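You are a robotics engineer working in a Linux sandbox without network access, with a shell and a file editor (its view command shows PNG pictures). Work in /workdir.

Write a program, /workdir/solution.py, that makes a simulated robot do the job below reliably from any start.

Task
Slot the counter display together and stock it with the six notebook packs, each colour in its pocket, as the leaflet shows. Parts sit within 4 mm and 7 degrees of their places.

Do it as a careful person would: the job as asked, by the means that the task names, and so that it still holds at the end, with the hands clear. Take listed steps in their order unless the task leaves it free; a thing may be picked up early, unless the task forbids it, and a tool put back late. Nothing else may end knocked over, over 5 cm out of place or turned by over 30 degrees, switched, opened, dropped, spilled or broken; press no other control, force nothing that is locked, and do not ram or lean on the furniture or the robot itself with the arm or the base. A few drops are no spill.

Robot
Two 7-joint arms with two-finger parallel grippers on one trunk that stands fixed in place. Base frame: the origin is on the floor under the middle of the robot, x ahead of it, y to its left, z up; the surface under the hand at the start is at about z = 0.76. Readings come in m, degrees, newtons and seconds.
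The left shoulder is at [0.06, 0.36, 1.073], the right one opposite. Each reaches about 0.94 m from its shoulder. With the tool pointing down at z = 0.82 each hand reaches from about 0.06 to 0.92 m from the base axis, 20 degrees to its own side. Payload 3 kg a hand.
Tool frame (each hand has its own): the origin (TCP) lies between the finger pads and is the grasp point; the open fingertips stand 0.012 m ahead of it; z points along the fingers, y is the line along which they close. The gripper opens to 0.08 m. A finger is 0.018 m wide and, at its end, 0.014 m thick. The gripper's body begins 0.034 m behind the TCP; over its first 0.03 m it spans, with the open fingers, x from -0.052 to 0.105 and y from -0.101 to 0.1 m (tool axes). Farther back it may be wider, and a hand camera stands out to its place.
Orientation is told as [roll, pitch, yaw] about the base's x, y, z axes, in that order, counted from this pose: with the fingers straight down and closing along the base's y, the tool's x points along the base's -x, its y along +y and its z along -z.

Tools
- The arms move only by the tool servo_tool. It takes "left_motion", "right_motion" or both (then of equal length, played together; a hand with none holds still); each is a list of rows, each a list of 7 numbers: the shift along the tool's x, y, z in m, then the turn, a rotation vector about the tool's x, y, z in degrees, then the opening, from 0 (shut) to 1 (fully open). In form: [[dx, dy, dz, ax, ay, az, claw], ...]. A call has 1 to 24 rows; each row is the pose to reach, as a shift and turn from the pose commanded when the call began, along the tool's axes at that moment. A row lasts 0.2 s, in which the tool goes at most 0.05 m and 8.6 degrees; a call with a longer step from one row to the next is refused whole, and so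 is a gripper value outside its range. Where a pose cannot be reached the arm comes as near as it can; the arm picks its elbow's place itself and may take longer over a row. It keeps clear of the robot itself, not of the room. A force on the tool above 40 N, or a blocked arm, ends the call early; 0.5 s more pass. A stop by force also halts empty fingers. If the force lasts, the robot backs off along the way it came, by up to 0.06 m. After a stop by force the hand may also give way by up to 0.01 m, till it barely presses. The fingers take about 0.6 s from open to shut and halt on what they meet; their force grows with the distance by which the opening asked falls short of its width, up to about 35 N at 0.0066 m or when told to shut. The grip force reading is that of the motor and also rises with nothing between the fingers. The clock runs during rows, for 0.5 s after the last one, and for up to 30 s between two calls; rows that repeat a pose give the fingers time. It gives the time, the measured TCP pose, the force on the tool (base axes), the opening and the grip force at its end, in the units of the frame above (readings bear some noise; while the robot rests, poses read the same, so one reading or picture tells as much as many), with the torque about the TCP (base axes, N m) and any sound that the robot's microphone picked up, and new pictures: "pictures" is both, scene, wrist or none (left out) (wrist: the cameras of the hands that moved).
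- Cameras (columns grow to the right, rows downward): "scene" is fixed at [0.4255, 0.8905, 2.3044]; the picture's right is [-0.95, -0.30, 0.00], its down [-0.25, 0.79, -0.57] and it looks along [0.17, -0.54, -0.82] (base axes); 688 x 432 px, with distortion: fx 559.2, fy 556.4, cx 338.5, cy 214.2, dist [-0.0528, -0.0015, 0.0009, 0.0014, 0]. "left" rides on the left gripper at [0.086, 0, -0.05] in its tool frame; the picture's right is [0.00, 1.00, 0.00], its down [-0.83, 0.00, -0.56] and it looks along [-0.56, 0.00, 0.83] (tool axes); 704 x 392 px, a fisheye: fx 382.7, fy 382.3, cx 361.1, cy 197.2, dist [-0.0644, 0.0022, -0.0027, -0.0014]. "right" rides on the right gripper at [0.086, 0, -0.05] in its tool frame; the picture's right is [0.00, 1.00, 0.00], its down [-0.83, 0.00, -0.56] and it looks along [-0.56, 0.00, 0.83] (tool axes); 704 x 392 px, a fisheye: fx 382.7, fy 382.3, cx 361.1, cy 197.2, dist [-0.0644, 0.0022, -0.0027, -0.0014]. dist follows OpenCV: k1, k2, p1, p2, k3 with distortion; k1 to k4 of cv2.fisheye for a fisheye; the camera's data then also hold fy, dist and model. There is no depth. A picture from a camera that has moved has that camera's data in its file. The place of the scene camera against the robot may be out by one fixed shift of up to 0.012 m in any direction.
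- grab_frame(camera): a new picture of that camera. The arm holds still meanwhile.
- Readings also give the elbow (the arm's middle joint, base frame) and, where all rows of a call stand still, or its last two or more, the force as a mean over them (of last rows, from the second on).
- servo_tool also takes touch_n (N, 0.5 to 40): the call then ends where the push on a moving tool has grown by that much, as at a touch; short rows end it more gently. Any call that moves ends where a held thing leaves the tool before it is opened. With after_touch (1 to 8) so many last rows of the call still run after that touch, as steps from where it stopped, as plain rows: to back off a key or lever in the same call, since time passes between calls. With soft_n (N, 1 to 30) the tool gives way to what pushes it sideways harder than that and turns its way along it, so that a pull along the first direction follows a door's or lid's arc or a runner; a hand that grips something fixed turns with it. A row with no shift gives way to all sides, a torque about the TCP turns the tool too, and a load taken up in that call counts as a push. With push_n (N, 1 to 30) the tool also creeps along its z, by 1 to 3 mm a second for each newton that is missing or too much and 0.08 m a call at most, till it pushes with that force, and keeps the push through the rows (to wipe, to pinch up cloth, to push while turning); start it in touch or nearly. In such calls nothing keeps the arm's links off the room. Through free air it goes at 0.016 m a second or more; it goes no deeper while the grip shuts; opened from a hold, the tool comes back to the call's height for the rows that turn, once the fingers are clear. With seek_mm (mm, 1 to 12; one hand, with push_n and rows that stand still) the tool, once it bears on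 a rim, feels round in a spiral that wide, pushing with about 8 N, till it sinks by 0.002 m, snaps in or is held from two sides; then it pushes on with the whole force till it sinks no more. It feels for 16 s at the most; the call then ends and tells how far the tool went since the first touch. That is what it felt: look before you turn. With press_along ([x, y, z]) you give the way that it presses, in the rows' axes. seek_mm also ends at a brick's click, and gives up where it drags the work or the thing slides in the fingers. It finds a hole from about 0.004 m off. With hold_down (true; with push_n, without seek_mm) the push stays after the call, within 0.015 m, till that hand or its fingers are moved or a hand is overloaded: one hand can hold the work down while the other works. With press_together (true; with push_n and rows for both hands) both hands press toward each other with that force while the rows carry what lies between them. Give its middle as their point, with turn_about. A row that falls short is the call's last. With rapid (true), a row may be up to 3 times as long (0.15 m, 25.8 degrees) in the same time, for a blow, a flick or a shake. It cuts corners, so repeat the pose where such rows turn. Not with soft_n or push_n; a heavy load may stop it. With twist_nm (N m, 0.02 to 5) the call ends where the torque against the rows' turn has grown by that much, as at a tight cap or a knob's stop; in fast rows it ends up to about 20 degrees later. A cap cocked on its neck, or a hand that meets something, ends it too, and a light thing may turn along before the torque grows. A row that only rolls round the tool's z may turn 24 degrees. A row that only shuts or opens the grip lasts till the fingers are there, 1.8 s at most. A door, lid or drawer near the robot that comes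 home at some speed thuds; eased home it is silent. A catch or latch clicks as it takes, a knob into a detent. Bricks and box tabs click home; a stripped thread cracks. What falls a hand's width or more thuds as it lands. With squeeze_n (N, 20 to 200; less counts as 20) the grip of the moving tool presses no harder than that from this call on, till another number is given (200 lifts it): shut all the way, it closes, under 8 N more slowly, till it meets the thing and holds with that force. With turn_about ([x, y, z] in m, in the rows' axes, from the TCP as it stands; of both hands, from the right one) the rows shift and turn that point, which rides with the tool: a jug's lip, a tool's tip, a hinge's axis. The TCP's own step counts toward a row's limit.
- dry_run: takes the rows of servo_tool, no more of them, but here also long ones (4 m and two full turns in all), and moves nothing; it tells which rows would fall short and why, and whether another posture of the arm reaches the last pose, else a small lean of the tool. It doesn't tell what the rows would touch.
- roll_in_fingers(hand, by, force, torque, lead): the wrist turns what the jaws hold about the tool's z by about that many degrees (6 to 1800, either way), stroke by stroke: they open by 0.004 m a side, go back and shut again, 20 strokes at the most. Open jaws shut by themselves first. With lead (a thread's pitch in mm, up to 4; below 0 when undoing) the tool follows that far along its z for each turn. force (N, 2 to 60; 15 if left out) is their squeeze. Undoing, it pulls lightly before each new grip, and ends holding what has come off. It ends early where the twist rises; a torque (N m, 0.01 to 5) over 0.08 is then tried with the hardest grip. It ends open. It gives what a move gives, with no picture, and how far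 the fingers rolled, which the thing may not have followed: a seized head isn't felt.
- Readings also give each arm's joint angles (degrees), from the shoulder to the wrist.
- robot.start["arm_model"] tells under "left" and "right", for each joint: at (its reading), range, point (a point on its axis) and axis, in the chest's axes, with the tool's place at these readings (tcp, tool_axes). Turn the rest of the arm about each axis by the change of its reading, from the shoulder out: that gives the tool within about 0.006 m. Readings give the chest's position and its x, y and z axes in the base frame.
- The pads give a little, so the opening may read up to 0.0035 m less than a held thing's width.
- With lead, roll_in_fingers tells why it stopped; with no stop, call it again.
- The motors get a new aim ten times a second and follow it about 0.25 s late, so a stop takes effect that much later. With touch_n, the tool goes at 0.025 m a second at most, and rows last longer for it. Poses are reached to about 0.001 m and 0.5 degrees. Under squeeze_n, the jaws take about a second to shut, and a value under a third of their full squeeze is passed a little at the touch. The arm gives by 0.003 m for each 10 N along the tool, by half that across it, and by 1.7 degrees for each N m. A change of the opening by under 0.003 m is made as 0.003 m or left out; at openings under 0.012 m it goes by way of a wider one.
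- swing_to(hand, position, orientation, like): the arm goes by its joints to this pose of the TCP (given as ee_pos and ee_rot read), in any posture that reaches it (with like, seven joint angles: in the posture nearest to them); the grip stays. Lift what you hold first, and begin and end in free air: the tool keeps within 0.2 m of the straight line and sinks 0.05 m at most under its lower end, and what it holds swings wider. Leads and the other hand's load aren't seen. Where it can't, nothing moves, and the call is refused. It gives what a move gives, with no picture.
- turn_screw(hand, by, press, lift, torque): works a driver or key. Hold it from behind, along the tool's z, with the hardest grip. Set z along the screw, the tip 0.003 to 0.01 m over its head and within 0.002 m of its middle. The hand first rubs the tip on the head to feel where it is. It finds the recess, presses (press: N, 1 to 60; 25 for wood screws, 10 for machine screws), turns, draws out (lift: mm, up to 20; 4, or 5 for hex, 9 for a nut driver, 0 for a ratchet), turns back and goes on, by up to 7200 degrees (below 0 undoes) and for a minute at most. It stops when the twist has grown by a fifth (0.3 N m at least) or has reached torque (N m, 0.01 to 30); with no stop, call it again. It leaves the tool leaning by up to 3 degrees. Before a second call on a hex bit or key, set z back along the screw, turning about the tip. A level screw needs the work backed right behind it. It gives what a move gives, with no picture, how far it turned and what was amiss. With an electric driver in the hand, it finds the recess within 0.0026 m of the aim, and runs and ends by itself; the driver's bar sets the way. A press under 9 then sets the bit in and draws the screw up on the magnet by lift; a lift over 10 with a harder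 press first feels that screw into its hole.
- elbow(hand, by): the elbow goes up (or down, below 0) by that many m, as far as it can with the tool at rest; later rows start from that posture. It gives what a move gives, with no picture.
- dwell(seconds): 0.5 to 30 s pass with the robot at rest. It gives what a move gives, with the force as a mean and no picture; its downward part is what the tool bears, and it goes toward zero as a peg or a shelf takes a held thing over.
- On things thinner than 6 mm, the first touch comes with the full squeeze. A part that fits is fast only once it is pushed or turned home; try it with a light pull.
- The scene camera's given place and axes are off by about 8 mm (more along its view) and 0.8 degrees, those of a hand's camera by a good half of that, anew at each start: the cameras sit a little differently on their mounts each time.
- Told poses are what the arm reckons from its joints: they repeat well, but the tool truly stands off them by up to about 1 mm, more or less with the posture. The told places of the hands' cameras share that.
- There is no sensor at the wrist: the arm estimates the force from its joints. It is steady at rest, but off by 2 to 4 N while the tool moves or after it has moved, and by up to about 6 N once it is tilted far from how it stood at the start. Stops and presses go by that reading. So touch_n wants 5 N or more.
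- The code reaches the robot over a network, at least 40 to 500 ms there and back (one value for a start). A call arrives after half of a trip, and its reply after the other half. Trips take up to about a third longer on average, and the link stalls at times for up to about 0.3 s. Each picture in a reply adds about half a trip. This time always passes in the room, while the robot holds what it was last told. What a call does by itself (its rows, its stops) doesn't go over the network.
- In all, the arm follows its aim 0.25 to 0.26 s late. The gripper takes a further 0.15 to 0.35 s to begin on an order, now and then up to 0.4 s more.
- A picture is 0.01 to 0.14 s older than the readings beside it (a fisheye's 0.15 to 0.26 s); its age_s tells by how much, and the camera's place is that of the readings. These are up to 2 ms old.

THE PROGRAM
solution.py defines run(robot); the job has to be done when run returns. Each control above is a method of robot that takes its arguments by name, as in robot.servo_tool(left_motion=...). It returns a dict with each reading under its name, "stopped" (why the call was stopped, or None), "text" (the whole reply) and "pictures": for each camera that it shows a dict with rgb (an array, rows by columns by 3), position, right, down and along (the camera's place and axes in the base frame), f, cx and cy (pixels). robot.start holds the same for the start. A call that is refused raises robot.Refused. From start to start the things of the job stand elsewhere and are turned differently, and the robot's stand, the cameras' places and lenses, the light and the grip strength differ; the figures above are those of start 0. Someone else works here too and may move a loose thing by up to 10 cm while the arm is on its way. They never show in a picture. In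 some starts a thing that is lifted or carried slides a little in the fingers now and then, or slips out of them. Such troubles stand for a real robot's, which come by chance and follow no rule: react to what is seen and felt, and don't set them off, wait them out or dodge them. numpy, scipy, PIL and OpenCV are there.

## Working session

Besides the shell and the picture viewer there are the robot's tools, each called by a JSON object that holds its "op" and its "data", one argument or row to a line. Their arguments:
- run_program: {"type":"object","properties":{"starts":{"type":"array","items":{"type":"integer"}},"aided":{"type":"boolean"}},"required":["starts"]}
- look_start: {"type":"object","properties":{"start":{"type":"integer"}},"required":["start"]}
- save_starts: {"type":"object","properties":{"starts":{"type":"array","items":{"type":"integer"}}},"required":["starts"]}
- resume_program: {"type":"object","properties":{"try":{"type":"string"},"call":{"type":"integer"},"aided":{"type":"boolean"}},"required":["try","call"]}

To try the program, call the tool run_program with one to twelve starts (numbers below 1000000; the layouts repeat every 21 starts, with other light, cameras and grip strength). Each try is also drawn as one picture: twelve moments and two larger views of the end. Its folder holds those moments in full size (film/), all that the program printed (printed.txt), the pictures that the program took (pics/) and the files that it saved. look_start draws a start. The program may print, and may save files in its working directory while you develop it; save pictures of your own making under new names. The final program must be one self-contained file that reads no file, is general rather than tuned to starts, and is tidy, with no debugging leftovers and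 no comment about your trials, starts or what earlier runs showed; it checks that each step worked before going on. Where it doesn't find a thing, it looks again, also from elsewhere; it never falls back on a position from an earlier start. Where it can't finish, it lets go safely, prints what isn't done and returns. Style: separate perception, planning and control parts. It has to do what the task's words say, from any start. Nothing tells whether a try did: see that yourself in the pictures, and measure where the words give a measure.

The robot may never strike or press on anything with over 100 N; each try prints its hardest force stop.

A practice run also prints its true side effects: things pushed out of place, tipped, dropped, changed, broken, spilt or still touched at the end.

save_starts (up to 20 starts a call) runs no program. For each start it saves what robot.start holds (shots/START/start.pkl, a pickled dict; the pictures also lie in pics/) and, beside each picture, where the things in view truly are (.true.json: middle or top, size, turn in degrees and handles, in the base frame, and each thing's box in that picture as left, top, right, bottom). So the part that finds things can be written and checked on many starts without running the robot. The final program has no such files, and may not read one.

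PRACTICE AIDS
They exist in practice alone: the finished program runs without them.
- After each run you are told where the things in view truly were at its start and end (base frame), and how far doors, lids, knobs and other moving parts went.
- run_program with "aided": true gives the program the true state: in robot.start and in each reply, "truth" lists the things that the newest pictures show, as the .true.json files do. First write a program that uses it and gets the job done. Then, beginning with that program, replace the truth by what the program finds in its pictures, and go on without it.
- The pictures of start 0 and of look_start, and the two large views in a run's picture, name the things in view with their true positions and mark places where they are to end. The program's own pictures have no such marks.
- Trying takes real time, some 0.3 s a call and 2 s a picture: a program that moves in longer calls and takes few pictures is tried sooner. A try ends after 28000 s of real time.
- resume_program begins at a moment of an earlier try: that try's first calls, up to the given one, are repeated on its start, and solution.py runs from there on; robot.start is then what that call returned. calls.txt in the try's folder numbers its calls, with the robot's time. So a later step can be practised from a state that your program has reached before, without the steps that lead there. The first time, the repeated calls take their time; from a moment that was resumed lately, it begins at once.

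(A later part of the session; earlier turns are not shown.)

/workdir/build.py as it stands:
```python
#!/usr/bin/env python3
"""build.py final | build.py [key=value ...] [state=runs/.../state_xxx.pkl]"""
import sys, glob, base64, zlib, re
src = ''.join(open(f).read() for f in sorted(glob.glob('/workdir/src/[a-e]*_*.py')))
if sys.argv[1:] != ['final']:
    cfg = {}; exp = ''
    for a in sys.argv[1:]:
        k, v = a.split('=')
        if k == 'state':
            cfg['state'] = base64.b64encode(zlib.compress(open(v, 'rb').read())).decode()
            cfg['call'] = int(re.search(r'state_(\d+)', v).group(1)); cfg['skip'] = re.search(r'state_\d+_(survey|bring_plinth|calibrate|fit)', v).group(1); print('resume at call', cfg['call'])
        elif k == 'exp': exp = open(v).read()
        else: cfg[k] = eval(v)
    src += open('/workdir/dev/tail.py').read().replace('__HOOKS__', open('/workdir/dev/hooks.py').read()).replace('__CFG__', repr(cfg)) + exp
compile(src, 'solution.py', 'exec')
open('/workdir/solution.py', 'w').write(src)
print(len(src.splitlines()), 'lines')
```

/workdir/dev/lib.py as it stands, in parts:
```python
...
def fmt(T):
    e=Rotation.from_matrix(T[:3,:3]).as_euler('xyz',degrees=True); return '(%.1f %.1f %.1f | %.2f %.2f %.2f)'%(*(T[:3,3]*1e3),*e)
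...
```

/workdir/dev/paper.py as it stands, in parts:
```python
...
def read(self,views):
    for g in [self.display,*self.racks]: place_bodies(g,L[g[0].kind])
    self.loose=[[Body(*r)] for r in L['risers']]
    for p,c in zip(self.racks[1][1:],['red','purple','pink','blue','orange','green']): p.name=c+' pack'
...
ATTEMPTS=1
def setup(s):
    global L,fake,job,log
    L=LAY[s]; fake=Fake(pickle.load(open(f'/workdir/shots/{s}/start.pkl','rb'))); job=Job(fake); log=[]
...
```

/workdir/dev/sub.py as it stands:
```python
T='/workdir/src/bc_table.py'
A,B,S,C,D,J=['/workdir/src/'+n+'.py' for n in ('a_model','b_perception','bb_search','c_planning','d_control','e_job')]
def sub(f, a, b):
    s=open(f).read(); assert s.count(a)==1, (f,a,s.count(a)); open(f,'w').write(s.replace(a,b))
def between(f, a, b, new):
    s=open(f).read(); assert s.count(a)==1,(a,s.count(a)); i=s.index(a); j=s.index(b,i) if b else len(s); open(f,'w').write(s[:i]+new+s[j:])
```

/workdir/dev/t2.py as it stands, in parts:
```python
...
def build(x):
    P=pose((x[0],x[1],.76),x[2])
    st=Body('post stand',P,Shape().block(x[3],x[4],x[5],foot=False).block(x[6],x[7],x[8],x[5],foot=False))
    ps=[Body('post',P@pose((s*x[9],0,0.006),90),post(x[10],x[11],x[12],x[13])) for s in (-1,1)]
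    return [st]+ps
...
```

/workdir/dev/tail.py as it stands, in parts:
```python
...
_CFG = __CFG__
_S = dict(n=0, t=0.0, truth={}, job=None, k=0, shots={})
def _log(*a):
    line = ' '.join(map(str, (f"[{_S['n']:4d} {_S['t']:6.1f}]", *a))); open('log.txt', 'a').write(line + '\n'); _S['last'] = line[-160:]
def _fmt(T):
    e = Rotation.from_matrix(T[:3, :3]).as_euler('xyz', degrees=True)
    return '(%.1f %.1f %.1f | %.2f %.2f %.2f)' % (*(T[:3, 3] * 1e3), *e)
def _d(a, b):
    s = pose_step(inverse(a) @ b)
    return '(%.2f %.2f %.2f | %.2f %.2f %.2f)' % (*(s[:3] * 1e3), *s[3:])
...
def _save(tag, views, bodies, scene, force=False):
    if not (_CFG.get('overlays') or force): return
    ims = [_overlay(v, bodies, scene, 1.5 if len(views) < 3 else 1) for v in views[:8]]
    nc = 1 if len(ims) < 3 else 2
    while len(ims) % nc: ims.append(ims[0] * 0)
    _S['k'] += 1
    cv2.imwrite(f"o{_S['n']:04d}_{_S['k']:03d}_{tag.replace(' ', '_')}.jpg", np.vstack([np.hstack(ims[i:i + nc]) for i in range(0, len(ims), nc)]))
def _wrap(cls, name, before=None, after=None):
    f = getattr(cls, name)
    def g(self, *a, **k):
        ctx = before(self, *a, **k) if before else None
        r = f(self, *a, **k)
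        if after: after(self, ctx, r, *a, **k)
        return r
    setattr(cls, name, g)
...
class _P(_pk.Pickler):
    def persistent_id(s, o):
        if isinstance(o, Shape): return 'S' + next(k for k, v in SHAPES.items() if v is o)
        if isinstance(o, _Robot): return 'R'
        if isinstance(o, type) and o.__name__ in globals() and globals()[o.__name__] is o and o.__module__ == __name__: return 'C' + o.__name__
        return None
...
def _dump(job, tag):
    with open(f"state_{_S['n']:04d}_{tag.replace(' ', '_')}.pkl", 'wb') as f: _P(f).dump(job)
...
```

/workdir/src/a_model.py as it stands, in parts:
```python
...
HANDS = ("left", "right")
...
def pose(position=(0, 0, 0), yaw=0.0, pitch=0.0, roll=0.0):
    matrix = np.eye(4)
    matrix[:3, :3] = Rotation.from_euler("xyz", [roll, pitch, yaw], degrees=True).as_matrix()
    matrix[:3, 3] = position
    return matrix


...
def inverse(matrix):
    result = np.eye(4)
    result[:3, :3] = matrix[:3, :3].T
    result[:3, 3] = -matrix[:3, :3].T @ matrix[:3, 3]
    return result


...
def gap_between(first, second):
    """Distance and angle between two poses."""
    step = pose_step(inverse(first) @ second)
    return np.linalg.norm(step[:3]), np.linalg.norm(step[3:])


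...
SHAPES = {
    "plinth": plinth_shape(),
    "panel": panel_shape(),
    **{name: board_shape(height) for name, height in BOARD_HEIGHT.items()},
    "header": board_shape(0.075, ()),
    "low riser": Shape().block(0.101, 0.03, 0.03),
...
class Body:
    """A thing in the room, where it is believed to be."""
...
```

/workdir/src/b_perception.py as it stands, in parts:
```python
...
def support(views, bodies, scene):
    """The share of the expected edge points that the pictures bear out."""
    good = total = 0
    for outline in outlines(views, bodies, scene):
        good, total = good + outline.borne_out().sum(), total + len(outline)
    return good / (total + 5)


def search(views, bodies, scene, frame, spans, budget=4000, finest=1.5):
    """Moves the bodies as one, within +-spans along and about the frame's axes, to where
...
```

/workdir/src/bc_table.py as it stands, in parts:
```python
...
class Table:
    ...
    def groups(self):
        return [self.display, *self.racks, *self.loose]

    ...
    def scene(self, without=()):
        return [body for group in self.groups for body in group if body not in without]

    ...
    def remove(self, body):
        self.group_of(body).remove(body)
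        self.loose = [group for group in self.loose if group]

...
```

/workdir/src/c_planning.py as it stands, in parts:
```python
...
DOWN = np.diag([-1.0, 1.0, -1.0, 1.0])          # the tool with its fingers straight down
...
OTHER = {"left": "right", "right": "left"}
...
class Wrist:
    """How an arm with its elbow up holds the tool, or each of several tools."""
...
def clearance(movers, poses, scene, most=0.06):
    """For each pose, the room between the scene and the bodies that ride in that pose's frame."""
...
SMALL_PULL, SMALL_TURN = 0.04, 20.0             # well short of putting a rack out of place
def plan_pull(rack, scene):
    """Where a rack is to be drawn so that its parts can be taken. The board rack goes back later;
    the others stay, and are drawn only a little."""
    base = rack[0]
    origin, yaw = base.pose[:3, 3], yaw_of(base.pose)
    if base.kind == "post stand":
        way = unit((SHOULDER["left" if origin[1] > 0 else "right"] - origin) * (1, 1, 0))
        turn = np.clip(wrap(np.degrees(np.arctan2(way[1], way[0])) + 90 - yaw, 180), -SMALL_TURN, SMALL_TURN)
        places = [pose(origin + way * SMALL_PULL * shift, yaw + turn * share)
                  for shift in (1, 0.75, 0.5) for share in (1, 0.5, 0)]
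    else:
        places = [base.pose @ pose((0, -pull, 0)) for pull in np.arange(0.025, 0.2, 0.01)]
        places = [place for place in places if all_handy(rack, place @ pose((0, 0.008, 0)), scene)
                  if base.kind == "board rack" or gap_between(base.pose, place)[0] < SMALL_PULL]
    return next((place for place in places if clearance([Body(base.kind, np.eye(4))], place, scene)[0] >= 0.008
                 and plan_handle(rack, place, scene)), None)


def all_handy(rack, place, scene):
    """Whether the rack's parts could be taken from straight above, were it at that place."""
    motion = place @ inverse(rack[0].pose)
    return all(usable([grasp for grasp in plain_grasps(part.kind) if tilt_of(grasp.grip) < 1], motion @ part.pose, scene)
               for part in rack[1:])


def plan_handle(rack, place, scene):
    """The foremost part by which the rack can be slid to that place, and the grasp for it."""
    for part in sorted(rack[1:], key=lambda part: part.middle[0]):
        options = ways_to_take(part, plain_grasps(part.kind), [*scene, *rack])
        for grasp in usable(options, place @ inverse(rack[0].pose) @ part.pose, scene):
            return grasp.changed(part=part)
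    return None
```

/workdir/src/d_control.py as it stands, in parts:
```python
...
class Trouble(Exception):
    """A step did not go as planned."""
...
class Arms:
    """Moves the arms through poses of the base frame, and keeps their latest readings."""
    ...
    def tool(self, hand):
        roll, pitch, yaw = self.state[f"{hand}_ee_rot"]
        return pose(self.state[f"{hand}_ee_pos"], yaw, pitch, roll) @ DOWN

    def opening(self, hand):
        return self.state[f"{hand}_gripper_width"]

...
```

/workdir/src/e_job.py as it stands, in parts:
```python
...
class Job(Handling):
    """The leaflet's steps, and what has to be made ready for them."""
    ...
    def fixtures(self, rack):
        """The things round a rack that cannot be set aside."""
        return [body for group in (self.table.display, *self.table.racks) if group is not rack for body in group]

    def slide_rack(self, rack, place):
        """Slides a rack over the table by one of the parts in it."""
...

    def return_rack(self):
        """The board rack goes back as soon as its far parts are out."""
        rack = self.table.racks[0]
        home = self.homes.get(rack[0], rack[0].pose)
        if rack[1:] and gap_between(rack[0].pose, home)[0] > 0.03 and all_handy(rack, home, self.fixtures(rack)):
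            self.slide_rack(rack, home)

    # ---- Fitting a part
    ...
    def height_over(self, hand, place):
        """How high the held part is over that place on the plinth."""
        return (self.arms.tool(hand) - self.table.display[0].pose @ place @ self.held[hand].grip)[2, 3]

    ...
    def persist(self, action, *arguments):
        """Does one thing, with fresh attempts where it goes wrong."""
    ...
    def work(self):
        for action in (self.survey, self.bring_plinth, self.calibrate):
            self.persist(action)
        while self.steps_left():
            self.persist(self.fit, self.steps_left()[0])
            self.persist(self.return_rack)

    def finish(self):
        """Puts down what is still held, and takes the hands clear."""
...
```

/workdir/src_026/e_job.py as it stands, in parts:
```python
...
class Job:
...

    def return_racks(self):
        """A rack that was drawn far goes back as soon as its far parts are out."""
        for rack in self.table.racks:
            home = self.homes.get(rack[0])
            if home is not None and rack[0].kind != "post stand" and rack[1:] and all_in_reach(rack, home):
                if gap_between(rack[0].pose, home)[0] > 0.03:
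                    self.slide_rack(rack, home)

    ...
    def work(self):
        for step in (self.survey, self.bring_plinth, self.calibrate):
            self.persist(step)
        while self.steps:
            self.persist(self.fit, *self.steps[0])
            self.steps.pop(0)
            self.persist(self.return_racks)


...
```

```bash
cd /workdir && cat > dev/hooks.py <<'EOF'
class _Done(BaseException): pass
def _rel(tb, p): return _fmt(inverse(tb.display[0].pose) @ p.pose)
_wrap(Table, 'read', None, lambda s, c, r, views: (_log('read ->', r, *[f"\n      {g[0].kind} {_fmt(g[0].pose)} sup {support(views, g, s.scene()):.2f}" for g in s.groups], [p.name for p in s.racks[1][1:]]), _save('read', views, s.scene(), s.scene(), r is not None)))
_wrap(Table, 'calibrate', None, lambda s, c, r, views, groups: (_log('mounts', *[_d(np.eye(4), s.mounts[h]) for h in HANDS], 'plinth', _fmt(s.display[0].pose)), len(groups) == 1 and _save('calib', views, groups[0], s.scene())))
_wrap(Table, 'confirm', lambda s, v, g, *a, **k: g[0].pose, lambda s, c, r, views, g, *a, **k: ((not r or gap_between(c, g[0].pose)[0] > 0.001) and _log('  confirm', g[0].kind, r, _d(c, g[0].pose), 'sup %.2f' % support(views, g, s.scene())), not r and _save('NOconfirm ' + g[0].kind, views, g, s.scene(), True)))
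_wrap(Table, 'find_again', lambda s, v, g: g[0].pose, lambda s, c, r, views, g: (_log('  find_again', g[0].kind, r, _d(c, g[0].pose)), _save('again ' + g[0].kind, views, g, s.scene(), True)))
_wrap(Table, 'find_lost', lambda s, v, p, near: _dump(_S['job'], 'lost'), lambda s, c, r, views, p, near: (_log('  FOUND' if r else '  NOT FOUND', p.name, len(views), _fmt(p.pose), 'rel', _rel(s, p), 'sup %.2f' % support(views, [p], s.scene())), _save('lost ' + p.name, views, [p], s.scene(), True)))
_wrap(Table, 'measure_part', lambda s, v, p, *a, **k: p.pose, lambda s, c, r, views, p, *a, **k: (_log('  part', p.name, r, _d(c, p.pose), 'sup %.2f' % support(views, [p], s.scene())), _save('part ' + p.name, views, [p], s.scene(), not r)))
_wrap(Table, 'measure_held', lambda s, v, p, *a, **k: (p.pose, s.display[0].pose), lambda s, c, r, views, p, *a, **k: (_log('  held', r, 'moved', _d(c[0], p.pose), 'disp', _d(c[1], s.display[0].pose), 'rel', _rel(s, p), 'sup', *['%.2f' % support([v], [p], [*s.scene(), p]) for v in views]), _save('held ' + p.name, views, [p, *s.display], [*s.scene(), p], not r)))
_wrap(Table, 'measure_offered', lambda s, v, p, *a, **k: p.pose, lambda s, c, r, views, p, *a, **k: (_log('  offered', r, 'moved', _d(c, p.pose), 'sup', *['%.2f' % support([v], [p], [*s.scene(), p]) for v in views]), _save('offered ' + p.name, views, [p], [*s.scene(), p], True)))
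def _stage(name):
    def before(s, *a, **k):
        tag = name + (' ' + a[0].name if a else '')
        _S['stage'] = _S.get('stage', 0) + 1; _S['job'] = s
        _dump(s, tag); _log('=====', tag)
        if _S['stage'] > _CFG.get('stages', 99): raise _Done()
    _wrap(Job, name, before)
    f = getattr(Job, name)
    def g(s, *a, **k):
        _S['job'] = s
        if _CFG.get('skip') and name != _CFG['skip']: return
        _CFG['skip'] = None
        return f(s, *a, **k)
    setattr(Job, name, g)
for _n in ('survey', 'bring_plinth', 'calibrate', 'fit'): _stage(_n)
_wrap(Handling, 'close_on', None, lambda s, c, r, g: _log(' close_on', g.part.name, g.hand, _fmt(g.grip @ DOWN), 'tool', _fmt(g.part.pose @ g.grip @ DOWN), r, 'w', s.arms.opening(g.hand)))
_wrap(Handling, 'lower', None, lambda s, c, r, h, d, *a: _log('  lower %.1f left %.1f' % (d * 1e3, r * 1e3)))
_wrap(Handling, 'drag', lambda s, g, h, t, n: _log(' drag', g[0].kind, h, len(t), _fmt(t[0] @ DOWN), _fmt(t[-1] @ DOWN)), lambda s, c, r, g, *a: _log(' dragged to', _fmt(g[0].pose)))
_wrap(Job, 'turn_plinth', lambda s: _log(' turn'), lambda s, c, r, *a: _log(' turned to', _fmt(s.table.display[0].pose)))
_wrap(Job, 'slide_rack', lambda s, r, g: _log(' slide', r[0].kind, _d(r[0].pose, g)))
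_wrap(Handling, 'nudge', lambda s, r: _log(' nudge', r.kind, _fmt(r.pose)))
_wrap(Handling, 'hand_over', lambda s, h, g: _log(' HANDOVER from', h))
_wrap(Handling, 'put_down', lambda s, h, p: _log(' put_down', s.held[h].part.name, _fmt(p)))
_travel = Arms.travel
def _trav(s, hand, path, *a, **k):
    start = s.aim[hand]; q = s.state[hand + '_joint angles']
    try: return _travel(s, hand, path, *a, **k)
    except Trouble as e:
        w = Wrist(hand, path[-1])
        if 'lost what' not in str(e): _log('TRAVEL FAIL', hand, _fmt(start @ DOWN), '->', _fmt(path[-1] @ DOWN), 'at', _fmt(s.tool(hand) @ DOWN), 'q', q, '->', s.state[hand + '_joint angles'], 'wrist %.3f tw %.0f bend %.0f roll %.0f' % (w.stretch, w.twist, w.bend, w.roll), 'other', _fmt(s.tool(OTHER[hand]) @ DOWN), 'elbows', s.state['left_elbow'], s.state['right_elbow'], 'WHY', s.state['text'][:300].replace('\n', ' '))
        raise
Arms.travel = _trav
_wrap(Job, 'insert', None, lambda s, c, r, h, place: _log(' inserted, height %.1f drop %.1f' % (s.height_over(h, place) * 1e3, r * 1e3)))
_wrap(Arms, 'unwind', lambda s, h, t: (s.state[h + '_joint angles'], _S['t']), lambda s, c, r, h, t: _log('  unwind', h, c[0], '->', s.state[h + '_joint angles'], '%.1fs' % (_S['t'] - c[1])))
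_ti = Trouble.__init__
def _tinit(s, *a): _ti(s, *a); _log('  Trouble:', *a)
Trouble.__init__ = _tinit
_wrap(Job, 'recover', lambda s: _log('RECOVER'))
def _lose(s, part):
    if part not in s.lost:
        _log('SLIP/LOST', part.name, _fmt(part.pose)); _S['robot'].grab_frame(camera='scene')
_wrap(Table, 'lose', _lose)
_wrap(Handling, 'lift_out', lambda s, h: _log(' lift', s.held[h].part.name, h))
if _CFG.get('goon'):
    _persist = Job.persist
    def _pers(s, action, *a):
        try: return _persist(s, action, *a)
        except Trouble as e:
            if not a: raise
            _log('GAVE UP on', a[0].name, e); _S['robot'].grab_frame(camera='scene')
            s.finish(); s.steps.remove(a[0]); s.table.lost = []
    Job.persist = _pers
if 'attempts' in _CFG: ATTEMPTS = _CFG['attempts']
EOF
python - <<'EOF'
exec(open('/workdir/dev/sub.py').read())
sub('/workdir/dev/tail.py',"if isinstance(o, Shape): return 'S' + next(k for k, v in SHAPES.items() if v is o)","if isinstance(o, Shape): return 'S' + next((k for k, v in SHAPES.items() if v is o), 'post')")
sub('/workdir/build.py',"cfg['skip'] = re.search(r'state_\\d+_(survey|bring_plinth|calibrate|fit)', v).group(1)","cfg['skip'] = re.search(r'state_\\d+_(survey|bring_plinth|calibrate|fit|lost)', v).group(1).replace('lost', 'fit')")
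EOF
cat > /tmp/l7.py <<'EOF'
import sys; sys.argv=['x']
exec(open('/workdir/dev/paper.py').read().split("if __name__")[0])
setup(7)
try: job.work()
except Trouble as e: print(e)
print(log)
t=job.table
for g in t.groups: print(g[0].kind, fmt(g[0].pose), [p.name for p in g[1:]])
rack=t.racks[1]
for pull in np.arange(0,0.07,0.005):
    place=rack[0].pose@pose((0,-pull,0))
    print(pull,[all_handy([rack[0],p],place,job.fixtures(rack)) for p in rack[1:]], clearance([Body('pack rack',np.eye(4))],place,job.fixtures(rack)), plan_handle(rack,place,job.fixtures(rack)) is not None)
pickle.dump({g[0].kind:g[0].pose for g in t.groups},open('/tmp/l7.pkl','wb'))
EOF
python /tmp/l7.py
```

```text
the green pack cannot be gripped where it is
['tallri:r0d40', 'lowris:r0d24', 'lowris:r0d24p20u', 'dr20', 'NOTURN', 'turn-12', 'tallri:l0d40', 'panel:l57d40', 'panel:l57d40', 'panel:l57d40', 'priceb:l-68d13', 'lowboa:l-68d13', 'highbo:l-68d40', 'S35/0[', 'header:l0d40', ']', 'tallbo:l-35d40', 'S35/0[', 'header:l0d40', ']', 'lowris:r0d24', 'v101', 'lowris:r0d24', 'v101', 'tallri:r0d40', 'v117', 'tallri:l0d40', 'v117', 'bluepa:r0d18', 'orange:r0d36', 'redpac:r12d36', 'v8']
plinth (530.0 -60.0 760.0 | 0.00 0.00 -90.00) ['panel', 'panel', 'panel', 'price board', 'low board', 'high board', 'tall board', 'low riser', 'low riser', 'tall riser', 'tall riser', 'blue pack', 'orange pack', 'red pack']
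board rack (734.0 261.5 760.0 | 0.00 0.00 -90.20) ['header']
pack rack (763.5 -425.0 760.0 | 0.00 0.00 -89.00) ['purple pack', 'pink pack', 'green pack']
post stand (918.6 -445.9 760.0 | 0.00 -0.00 -110.08) ['post', 'post']
0.0 [True, True, False] [0.0168] True
0.005 [True, True, False] [0.0218] True
0.01 [True, True, False] [0.0268] True
0.015 [True, True, False] [0.0318] True
0.02 [True, True, False] [0.0368] True
0.025 [True, True, False] [0.0418] True
0.03 [True, True, False] [0.0468] True
0.035 [True, True, True] [0.0518] True
0.04 [True, True, True] [0.0568] True
0.045 [True, True, True] [0.06] True
0.05 [True, True, True] [0.06] True
0.055 [True, True, True] [0.06] True
0.06 [True, True, True] [0.06] True
0.065 [True, True, True] [0.06] True
0.07 [True, True, True] [0.06] True
```

```bash
cd /workdir && python - <<'EOF'
exec(open('/workdir/dev/sub.py').read())
sub(C,'''        places = [base.pose @ pose((0, -pull, 0)) for pull in np.arange(0.025, 0.2, 0.01)]
        places = [place for place in places if all_handy(rack, place @ pose((0, 0.008, 0)), scene)
                  if base.kind == "board rack" or gap_between(base.pose, place)[0] < SMALL_PULL]
''','''        pulls, spare = (np.arange(0.025, 0.2, 0.01), 0.008) if base.kind == "board rack" else ((0.03, SMALL_PULL), 0.004)
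        places = [base.pose @ pose((0, -pull, 0)) for pull in pulls]
        places = [place for place in places if all_handy(rack, place @ pose((0, spare, 0)), scene)]
''')
sub(J,'''    def return_rack(self):
        """The board rack goes back as soon as its far parts are out."""
        rack = self.table.racks[0]
        home = self.homes.get(rack[0], rack[0].pose)
        if rack[1:] and gap_between(rack[0].pose, home)[0] > 0.03 and all_handy(rack, home, self.fixtures(rack)):
            self.slide_rack(rack, home)
''','''    def return_racks(self):
        """A rack goes back as soon as its far parts are out."""
        for rack in self.table.racks[:2]:
            home = self.homes.get(rack[0], rack[0].pose)
            if rack[1:] and gap_between(rack[0].pose, home)[0] > 0.03 and all_handy(rack, home, self.fixtures(rack)):
                self.slide_rack(rack, home)
''')
sub(J,'self.persist(self.return_rack)','self.persist(self.return_racks)')
EOF
cd dev && python paper.py 7 | cut -c1-700; cd .. && python build.py goon=1 attempts=4 stoplen=120
```

```text
7 [ 0.53 -0.06] tallri:r0d40 lowris:r0d24 lowris:r0d24p20u dr20 NOTURN turn-12 tallri:l0d40 panel:l57d40 panel:l57d40 panel:l57d40 priceb:l-68d13 lowboa:l-68d13 highbo:l-68d40 S35/0[ header:l0d40 ] tallbo:l-35d40 S35/0[ header:l0d40 ] lowris:r0d24 v101 lowris:r0d24 v101 tallri:r0d40 v117 tallri:l0d40 v117 bluepa:r0d18 orange:r0d36 redpac:r12d36 v8 S40/0[ purple:r0d36 ] greenp:r0d36 v8 S40/0[ purple:r0d36 ] pinkpa:r0d36 v8 purple:r0d36 v8 post:r-7d40p24uc-2.1 post:r-7d40p30uc-1.7 header:l0d40 | 508 calls 167 pics 14s
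2776 lines
```

{"op": "run_program", "data": {
  "starts": [15,16,18,19,20,22,28,33]
}}

```text
start 15: the program ran to its end; ended at 1393 s after 803 calls; force stops 0; side effects: none; picture: runs/027_start15/film.png
truly, at the start (base frame, m): display plinth middle [0.74, -0.065, 0.773], turned -88.0 degrees; stepped side panel middle [0.781, 0.272, 0.842], turned -82.0 degrees; stepped side panel middle [0.821, 0.277, 0.842], turned -82.0 degrees; stepped side panel middle [0.86, 0.283, 0.842], turned -82.0 degrees; price board middle [0.624, 0.24, 0.788], turned -82.0 degrees; low cross board middle [0.703, 0.251, 0.803], turned -82.0 degrees; high cross board middle [0.743, 0.257, 0.818], turned -82.0 degrees; tall cross board middle [0.901, 0.28, 0.833], turned -82.0 degrees; low riser middle [0.574, 0.011, 0.775], turned -99.0 degrees; low riser middle [0.495, -0.219, 0.775], turned 79.0 degrees; tall riser middle [0.583, -0.135, 0.79], turned -100.0 degrees; tall riser middle [0.48, -0.377, 0.79], turned 52.0 degrees; blue notebook pack middle [0.713, -0.489, 0.839], turned -100.0 degrees; orange notebook pack middle [0.793, -0.371, 0.839], turned -100.0 degrees; red notebook pack middle [0.675, -0.351, 0.839], turned -100.0 degrees; green notebook pack middle [0.772, -0.499, 0.839], turned -100.0 degrees
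truly, at the end (base frame, m): display plinth middle [0.537, -0.085, 0.773], turned -93.0 degrees; stepped side panel middle [0.534, 0.025, 0.844], turned -3.0 degrees; stepped side panel middle [0.527, -0.085, 0.845], turned -3.0 degrees; stepped side panel middle [0.522, -0.194, 0.844], turned -3.0 degrees; price board middle [0.471, -0.081, 0.808], turned -93.0 degrees; low cross board middle [0.509, -0.083, 0.823], turned -93.0 degrees; high cross board middle [0.547, -0.086, 0.838], turned -93.0 degrees; tall cross board middle [0.584, -0.088, 0.853], turned -93.0 degrees; blue notebook pack middle [0.494, -0.029, 0.859], turned -94.0 degrees; orange notebook pack middle [0.488, -0.138, 0.859], turned -94.0 degrees; red notebook pack middle [0.532, -0.031, 0.889], turned -94.0 degrees; green notebook pack middle [0.526, -0.142, 0.889], turned -94.0 degrees; pink notebook pack middle [0.569, -0.035, 0.919], turned -93.0 degrees; purple notebook pack middle [0.563, -0.14, 0.919], turned -92.0 degrees; forked post middle [0.609, -0.143, 0.895], turned -3.0 degrees; forked post middle [0.615, -0.034, 0.895], turned -3.0 degrees
The display is built and stocked.
[ 799 1380.7]   part header True (-0.78 -0.27 0.55 | -0.15 0.11 0.03) sup 0.84

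start 16: the program ran to its end; ended at 1679 s after 1038 calls; force stops 0; side effects: none; picture: runs/027_start16/film.png
truly, at the start (base frame, m): display plinth middle [0.771, -0.14, 0.773], turned -96.0 degrees; stepped side panel middle [0.786, 0.255, 0.842], turned -95.0 degrees; stepped side panel middle [0.826, 0.252, 0.842], turned -95.0 degrees; stepped side panel middle [0.866, 0.248, 0.842], turned -95.0 degrees; price board middle [0.626, 0.259, 0.788], turned -95.0 degrees; low cross board middle [0.706, 0.252, 0.803], turned -95.0 degrees; high cross board middle [0.746, 0.249, 0.818], turned -95.0 degrees; tall cross board middle [0.905, 0.236, 0.833], turned -95.0 degrees; low riser middle [0.597, 0.047, 0.775], turned 102.0 degrees; low riser middle [0.616, -0.122, 0.775], turned -75.0 degrees; tall riser middle [0.485, -0.362, 0.79], turned -157.0 degrees; tall riser middle [0.502, -0.24, 0.79], turned 24.0 degrees; blue notebook pack middle [0.716, -0.51, 0.839], turned -84.0 degrees; orange notebook pack middle [0.761, -0.374, 0.839], turned -84.0 degrees; red notebook pack middle [0.642, -0.387, 0.839], turned -84.0 degrees; green notebook pack middle [0.775, -0.503, 0.839], turned -84.0 degrees
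truly, at the end (base frame, m): display plinth middle [0.535, -0.076, 0.773], turned -91.0 degrees; stepped side panel middle [0.527, 0.034, 0.844], turned -1.0 degrees; stepped side panel middle [0.525, -0.076, 0.844], turned -1.0 degrees; stepped side panel middle [0.523, -0.186, 0.844], turned -1.0 degrees; price board middle [0.468, -0.075, 0.808], turned -91.0 degrees; low cross board middle [0.507, -0.076, 0.823], turned -91.0 degrees; high cross board middle [0.545, -0.076, 0.838], turned -91.0 degrees; tall cross board middle [0.855, 0.24, 0.833], turned -94.0 degrees; tall riser middle [0.563, -0.131, 0.816], turned -93.0 degrees; tall riser middle [0.566, -0.019, 0.816], turned -91.0 degrees; blue notebook pack middle [0.49, -0.021, 0.859], turned -92.0 degrees; orange notebook pack middle [0.488, -0.132, 0.859], turned -92.0 degrees; red notebook pack middle [0.528, -0.024, 0.889], turned -92.0 degrees; green notebook pack middle [0.526, -0.13, 0.889], turned -90.0 degrees; pink notebook pack middle [0.567, -0.02, 0.919], turned -91.0 degrees; purple notebook pack middle [0.565, -0.133, 0.919], turned -93.0 degrees
Trying again: the tall board cannot be gripped where it is.
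Trying again: the tall board cannot be gripped where it is.
Trying again: the tall board cannot be gripped where it is.
Trying again: the post does not go in.
Trying again: the post does not go in.
Trying again: the post does not go in.
The display is built and stocked.
[1034 1667.0]   part header True (-0.51 0.15 0.22 | 0.26 0.18 -0.21) sup 0.93

start 18: the program ran to its end; ended at 1557 s after 871 calls; force stops 1, the hardest at 68 N; side effects: none; picture: runs/027_start18/film.png
truly, at the start (base frame, m): display plinth middle [0.807, 0.066, 0.773], turned -91.0 degrees; stepped side panel middle [0.754, 0.406, 0.842], turned -101.0 degrees; stepped side panel middle [0.793, 0.399, 0.842], turned -101.0 degrees; stepped side panel middle [0.832, 0.392, 0.842], turned -101.0 degrees; price board middle [0.595, 0.427, 0.788], turned -101.0 degrees; low cross board middle [0.673, 0.412, 0.803], turned -101.0 degrees; high cross board middle [0.713, 0.405, 0.818], turned -101.0 degrees; tall cross board middle [0.87, 0.376, 0.833], turned -101.0 degrees; low riser middle [0.567, 0.136, 0.775], turned 128.0 degrees; low riser middle [0.576, 0.0, 0.775], turned -86.0 degrees; tall riser middle [0.588, -0.258, 0.79], turned 76.0 degrees; tall riser middle [0.449, -0.358, 0.79], turned -162.0 degrees; blue notebook pack middle [0.738, -0.354, 0.839], turned -87.0 degrees; orange notebook pack middle [0.792, -0.221, 0.839], turned -87.0 degrees; red notebook pack middle [0.672, -0.227, 0.839], turned -87.0 degrees; green notebook pack middle [0.798, -0.351, 0.839], turned -87.0 degrees
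truly, at the end (base frame, m): display plinth middle [0.534, 0.031, 0.773], turned -90.0 degrees; stepped side panel middle [0.524, 0.141, 0.844], turned 0.0 degrees; stepped side panel middle [0.524, 0.031, 0.844], turned 0.0 degrees; stepped side panel middle [0.524, -0.079, 0.844], turned 0.0 degrees; price board middle [0.467, 0.031, 0.808], turned -90.0 degrees; low cross board middle [0.506, 0.031, 0.823], turned -90.0 degrees; high cross board middle [0.544, 0.031, 0.839], turned -90.0 degrees; tall cross board middle [0.582, 0.031, 0.854], turned -90.0 degrees; blue notebook pack middle [0.488, 0.085, 0.859], turned -91.0 degrees; orange notebook pack middle [0.487, -0.026, 0.859], turned -91.0 degrees; red notebook pack middle [0.527, 0.086, 0.889], turned -91.0 degrees; green notebook pack middle [0.526, -0.026, 0.889], turned -90.0 degrees; pink notebook pack middle [0.564, 0.087, 0.919], turned -91.0 degrees; purple notebook pack middle [0.563, -0.023, 0.919], turned -91.0 degrees; forked post middle [0.609, 0.085, 0.895], turned 0.0 degrees; forked post middle [0.608, -0.025, 0.895], turned 180.0 degrees
Trying again: the purple pack does not go in.
The display is built and stocked.
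[ 868 1545.5]   part header True (-1.15 1.64 0.18 | 1.87 0.22 0.31) sup 0.71

start 19: the program ran to its end; ended at 1438 s after 802 calls; force stops 0; side effects: none; picture: runs/027_start19/film.png
truly, at the start (base frame, m): display plinth middle [0.777, -0.108, 0.773], turned -89.0 degrees; stepped side panel middle [0.787, 0.226, 0.842], turned -96.0 degrees; stepped side panel middle [0.827, 0.222, 0.842], turned -96.0 degrees; stepped side panel middle [0.867, 0.217, 0.842], turned -96.0 degrees; price board middle [0.627, 0.235, 0.788], turned -96.0 degrees; low cross board middle [0.707, 0.226, 0.803], turned -96.0 degrees; high cross board middle [0.746, 0.222, 0.818], turned -96.0 degrees; tall cross board middle [0.905, 0.204, 0.833], turned -96.0 degrees; low riser middle [0.517, 0.047, 0.775], turned -36.0 degrees; low riser middle [0.533, -0.071, 0.775], turned 161.0 degrees; tall riser middle [0.556, -0.382, 0.79], turned 112.0 degrees; tall riser middle [0.537, -0.215, 0.79], turned -67.0 degrees; blue notebook pack middle [0.753, -0.517, 0.839], turned -84.0 degrees; orange notebook pack middle [0.798, -0.381, 0.839], turned -84.0 degrees; red notebook pack middle [0.678, -0.395, 0.839], turned -84.0 degrees; green notebook pack middle [0.812, -0.51, 0.839], turned -84.0 degrees
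truly, at the end (base frame, m): display plinth middle [0.54, -0.099, 0.773], turned -88.0 degrees; stepped side panel middle [0.527, 0.011, 0.844], turned 2.0 degrees; stepped side panel middle [0.53, -0.099, 0.845], turned 2.0 degrees; stepped side panel middle [0.533, -0.209, 0.844], turned 2.0 degrees; price board middle [0.473, -0.101, 0.808], turned -88.0 degrees; low cross board middle [0.512, -0.099, 0.824], turned -88.0 degrees; high cross board middle [0.549, -0.098, 0.839], turned -89.0 degrees; tall cross board middle [0.845, 0.21, 0.833], turned -96.0 degrees; tall riser middle [0.572, -0.152, 0.816], turned -88.0 degrees; tall riser middle [0.565, -0.041, 0.816], turned -89.0 degrees; blue notebook pack middle [0.492, -0.045, 0.859], turned -88.0 degrees; orange notebook pack middle [0.496, -0.155, 0.859], turned -89.0 degrees; red notebook pack middle [0.53, -0.045, 0.889], turned -90.0 degrees; green notebook pack middle [0.531, -0.154, 0.889], turned -89.0 degrees; pink notebook pack middle [0.569, -0.043, 0.919], turned -89.0 degrees; purple notebook pack middle [0.57, -0.15, 0.919], turned -88.0 degrees
Trying again: the tall board cannot be gripped where it is.
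Trying again: the tall board cannot be gripped where it is.
Trying again: the tall board cannot be gripped where it is.
The display is built and stocked.
[ 798 1426.1]   part header True (-1.09 -0.08 0.61 | 0.21 0.37 0.45) sup 0.91

start 20: the program ran to its end; ended at 1922 s after 1171 calls; force stops 3, the hardest at 54 N; side effects: none; picture: runs/027_start20/film.png
truly, at the start (base frame, m): display plinth middle [0.777, -0.004, 0.773], turned 173.0 degrees; stepped side panel middle [0.783, 0.286, 0.842], turned -90.0 degrees; stepped side panel middle [0.823, 0.286, 0.842], turned -90.0 degrees; stepped side panel middle [0.863, 0.286, 0.842], turned -90.0 degrees; price board middle [0.623, 0.278, 0.788], turned -90.0 degrees; low cross board middle [0.703, 0.278, 0.803], turned -90.0 degrees; high cross board middle [0.743, 0.277, 0.818], turned -90.0 degrees; tall cross board middle [0.903, 0.277, 0.833], turned -90.0 degrees; low riser middle [0.517, 0.204, 0.775], turned -56.0 degrees; low riser middle [0.49, 0.08, 0.775], turned -141.0 degrees; tall riser middle [0.437, -0.258, 0.79], turned -110.0 degrees; tall riser middle [0.588, -0.192, 0.79], turned 101.0 degrees; blue notebook pack middle [0.723, -0.451, 0.839], turned -86.0 degrees; orange notebook pack middle [0.775, -0.318, 0.839], turned -86.0 degrees; red notebook pack middle [0.655, -0.325, 0.839], turned -86.0 degrees; green notebook pack middle [0.783, -0.447, 0.839], turned -86.0 degrees
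truly, at the end (base frame, m): display plinth middle [0.526, -0.04, 0.773], turned -94.0 degrees; stepped side panel middle [0.523, 0.07, 0.844], turned -4.0 degrees; stepped side panel middle [0.516, -0.04, 0.844], turned -4.0 degrees; stepped side panel middle [0.509, -0.15, 0.844], turned -4.0 degrees; price board middle [0.46, -0.036, 0.808], turned -93.0 degrees; low cross board middle [0.497, -0.039, 0.823], turned -94.0 degrees; high cross board middle [0.535, -0.042, 0.838], turned -93.0 degrees; tall cross board middle [0.572, -0.044, 0.854], turned -94.0 degrees; blue notebook pack middle [0.483, 0.015, 0.859], turned -94.0 degrees; orange notebook pack middle [0.475, -0.094, 0.859], turned -95.0 degrees; red notebook pack middle [0.52, 0.014, 0.889], turned -94.0 degrees; green notebook pack middle [0.514, -0.095, 0.889], turned -94.0 degrees; pink notebook pack middle [0.558, 0.011, 0.919], turned -94.0 degrees; purple notebook pack middle [0.551, -0.099, 0.919], turned -94.0 degrees; forked post middle [0.597, -0.1, 0.895], turned -4.0 degrees; forked post middle [0.604, 0.01, 0.895], turned -4.0 degrees
Trying again: the panel does not go in.
Trying again: the tall riser does not go in.
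Trying again: the tall riser does not go in.
The display is built and stocked.
[1168 1910.7]   part header True (0.77 0.89 0.98 | 1.49 -0.39 -0.50) sup 0.61

start 22: the program ran to its end; ended at 1475 s after 892 calls; force stops 2, the hardest at 40 N; side effects: none; picture: runs/027_start22/film.png
truly, at the start (base frame, m): display plinth middle [0.77, -0.082, 0.773], turned -88.0 degrees; stepped side panel middle [0.786, 0.25, 0.842], turned -98.0 degrees; stepped side panel middle [0.826, 0.244, 0.842], turned -98.0 degrees; stepped side panel middle [0.865, 0.239, 0.842], turned -98.0 degrees; price board middle [0.626, 0.263, 0.788], turned -98.0 degrees; low cross board middle [0.706, 0.252, 0.803], turned -98.0 degrees; high cross board middle [0.745, 0.246, 0.818], turned -98.0 degrees; tall cross board middle [0.904, 0.225, 0.833], turned -98.0 degrees; low riser middle [0.594, -0.13, 0.775], turned -117.0 degrees; low riser middle [0.563, 0.074, 0.775], turned -83.0 degrees; tall riser middle [0.479, -0.336, 0.79], turned -79.0 degrees; tall riser middle [0.566, -0.509, 0.79], turned 5.0 degrees; blue notebook pack middle [0.745, -0.436, 0.839], turned -84.0 degrees; orange notebook pack middle [0.791, -0.3, 0.839], turned -84.0 degrees; red notebook pack middle [0.671, -0.313, 0.839], turned -84.0 degrees; green notebook pack middle [0.805, -0.429, 0.839], turned -84.0 degrees
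truly, at the end (base frame, m): display plinth middle [0.537, -0.064, 0.773], turned -90.0 degrees; stepped side panel middle [0.528, 0.046, 0.844], turned 0.0 degrees; stepped side panel middle [0.527, -0.064, 0.844], turned 0.0 degrees; stepped side panel middle [0.527, -0.174, 0.844], turned 0.0 degrees; price board middle [0.47, -0.063, 0.808], turned -90.0 degrees; low cross board middle [0.509, -0.063, 0.823], turned -90.0 degrees; high cross board middle [0.547, -0.064, 0.839], turned -90.0 degrees; tall cross board middle [0.585, -0.064, 0.854], turned -90.0 degrees; blue notebook pack middle [0.49, -0.009, 0.859], turned -91.0 degrees; orange notebook pack middle [0.49, -0.12, 0.859], turned -92.0 degrees; red notebook pack middle [0.53, -0.01, 0.889], turned -91.0 degrees; green notebook pack middle [0.529, -0.12, 0.889], turned -90.0 degrees; pink notebook pack middle [0.566, -0.009, 0.919], turned -91.0 degrees; purple notebook pack middle [0.567, -0.121, 0.919], turned -91.0 degrees; forked post middle [0.612, -0.119, 0.895], turned 180.0 degrees; forked post middle [0.612, -0.01, 0.895], turned 0.0 degrees
The display is built and stocked.
[ 888 1463.8]   part header True (-0.30 -0.31 0.55 | 0.12 0.21 0.25) sup 0.84

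start 28: the program ran to its end; ended at 1338 s after 801 calls; force stops 0; side effects: none; picture: runs/027_start28/film.png
truly, at the start (base frame, m): display plinth middle [0.759, -0.048, 0.773], turned -78.0 degrees; stepped side panel middle [0.754, 0.27, 0.842], turned -90.0 degrees; stepped side panel middle [0.794, 0.27, 0.842], turned -90.0 degrees; stepped side panel middle [0.834, 0.27, 0.842], turned -90.0 degrees; price board middle [0.594, 0.262, 0.788], turned -90.0 degrees; low cross board middle [0.674, 0.261, 0.803], turned -90.0 degrees; high cross board middle [0.714, 0.261, 0.818], turned -90.0 degrees; tall cross board middle [0.874, 0.261, 0.833], turned -90.0 degrees; low riser middle [0.488, -0.242, 0.775], turned -95.0 degrees; low riser middle [0.604, -0.276, 0.775], turned 77.0 degrees; tall riser middle [0.55, -0.091, 0.79], turned 45.0 degrees; tall riser middle [0.54, -0.483, 0.79], turned 2.0 degrees; blue notebook pack middle [0.764, -0.49, 0.839], turned -89.0 degrees; orange notebook pack middle [0.823, -0.359, 0.839], turned -89.0 degrees; red notebook pack middle [0.703, -0.361, 0.839], turned -89.0 degrees; green notebook pack middle [0.824, -0.489, 0.839], turned -89.0 degrees
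truly, at the end (base frame, m): display plinth middle [0.534, -0.066, 0.773], turned -94.0 degrees; stepped side panel middle [0.532, 0.045, 0.844], turned -4.0 degrees; stepped side panel middle [0.524, -0.065, 0.844], turned -4.0 degrees; stepped side panel middle [0.517, -0.175, 0.844], turned -4.0 degrees; price board middle [0.468, -0.061, 0.808], turned -94.0 degrees; low cross board middle [0.506, -0.064, 0.823], turned -94.0 degrees; high cross board middle [0.543, -0.066, 0.838], turned -94.0 degrees; tall cross board middle [0.581, -0.069, 0.854], turned -94.0 degrees; low riser middle [0.521, -0.12, 0.801], turned -94.0 degrees; blue notebook pack middle [0.491, -0.008, 0.859], turned -94.0 degrees; orange notebook pack middle [0.484, -0.119, 0.859], turned -95.0 degrees; red notebook pack middle [0.528, -0.011, 0.889], turned -94.0 degrees; green notebook pack middle [0.825, -0.489, 0.839], turned -89.0 degrees; pink notebook pack middle [0.566, -0.011, 0.919], turned -95.0 degrees; purple notebook pack middle [0.56, -0.122, 0.919], turned -95.0 degrees; forked post middle [0.605, -0.125, 0.895], turned -4.0 degrees
Trying again: the green pack cannot be gripped where it is.
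Trying again: the green pack cannot be gripped where it is.
Trying again: the green pack cannot be gripped where it is.
The display is built and stocked.
[ 798 1327.5]   part header True (-0.57 0.92 0.34 | 0.91 0.42 0.02) sup 0.87

start 33: the program ran to its end; ended at 2525 s after 1272 calls; force stops 0; side effects: none; picture: runs/027_start33/film.png
truly, at the start (base frame, m): display plinth middle [0.788, 0.036, 0.773], turned -100.0 degrees; stepped side panel middle [0.786, 0.381, 0.842], turned -86.0 degrees; stepped side panel middle [0.826, 0.384, 0.842], turned -86.0 degrees; stepped side panel middle [0.866, 0.387, 0.842], turned -86.0 degrees; price board middle [0.627, 0.362, 0.788], turned -86.0 degrees; low cross board middle [0.707, 0.367, 0.803], turned -86.0 degrees; high cross board middle [0.747, 0.37, 0.818], turned -86.0 degrees; tall cross board middle [0.906, 0.38, 0.833], turned -86.0 degrees; low riser middle [0.548, 0.188, 0.775], turned 75.0 degrees; low riser middle [0.557, 0.049, 0.775], turned -14.0 degrees; tall riser middle [0.577, -0.283, 0.79], turned -7.0 degrees; tall riser middle [0.548, -0.085, 0.79], turned -81.0 degrees; blue notebook pack middle [0.741, -0.361, 0.839], turned -91.0 degrees; orange notebook pack middle [0.804, -0.233, 0.839], turned -91.0 degrees; red notebook pack middle [0.684, -0.23, 0.839], turned -91.0 degrees; green notebook pack middle [0.801, -0.362, 0.839], turned -91.0 degrees
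truly, at the end (base frame, m): display plinth middle [0.536, 0.024, 0.773], turned -91.0 degrees; stepped side panel middle [0.529, 0.134, 0.844], turned -1.0 degrees; stepped side panel middle [0.526, 0.024, 0.844], turned -1.0 degrees; stepped side panel middle [0.523, -0.086, 0.844], turned -1.0 degrees; price board middle [0.47, 0.026, 0.808], turned -92.0 degrees; low cross board middle [0.507, 0.025, 0.823], turned -92.0 degrees; high cross board middle [0.546, 0.024, 0.838], turned -92.0 degrees; tall cross board middle [0.583, 0.024, 0.853], turned -92.0 degrees; low riser middle [0.49, 0.27, 0.775], turned 90.0 degrees; low riser middle [0.528, 0.079, 0.801], turned 88.0 degrees; blue notebook pack middle [0.49, 0.083, 0.859], turned -92.0 degrees; orange notebook pack middle [0.488, -0.027, 0.859], turned -92.0 degrees; red notebook pack middle [0.529, 0.081, 0.889], turned -93.0 degrees; green notebook pack middle [0.523, -0.033, 0.859], turned -92.0 degrees; pink notebook pack middle [0.566, 0.081, 0.919], turned -91.0 degrees; purple notebook pack middle [0.563, -0.029, 0.919], turned -92.0 degrees
Trying again: the low riser could not be gripped.
Trying again: the low riser could not be gripped.
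Trying again: the low riser could not be gripped.
Trying again: there is no room for the low riser.
Trying again: the post does not go in.
Trying again: the post cannot be gripped where it is.
Trying again: the post cannot be gripped where it is.
Trying again: the post cannot be gripped where it is.
Trying again: the header does not sit in its place.
Trying again: the header does not sit in its place.
Trying again: the right hand fell short of its goal.
The display is built and stocked.
: [0.28, -0.02, -0.07] left_gripper_width: 0.0796 left_gripper_force: 0.0 left_joint angles: [-8.9, -33.8, -20.6, 140.5, -11.8, 71.9, -22.7] left_elbow: [-0.055
```

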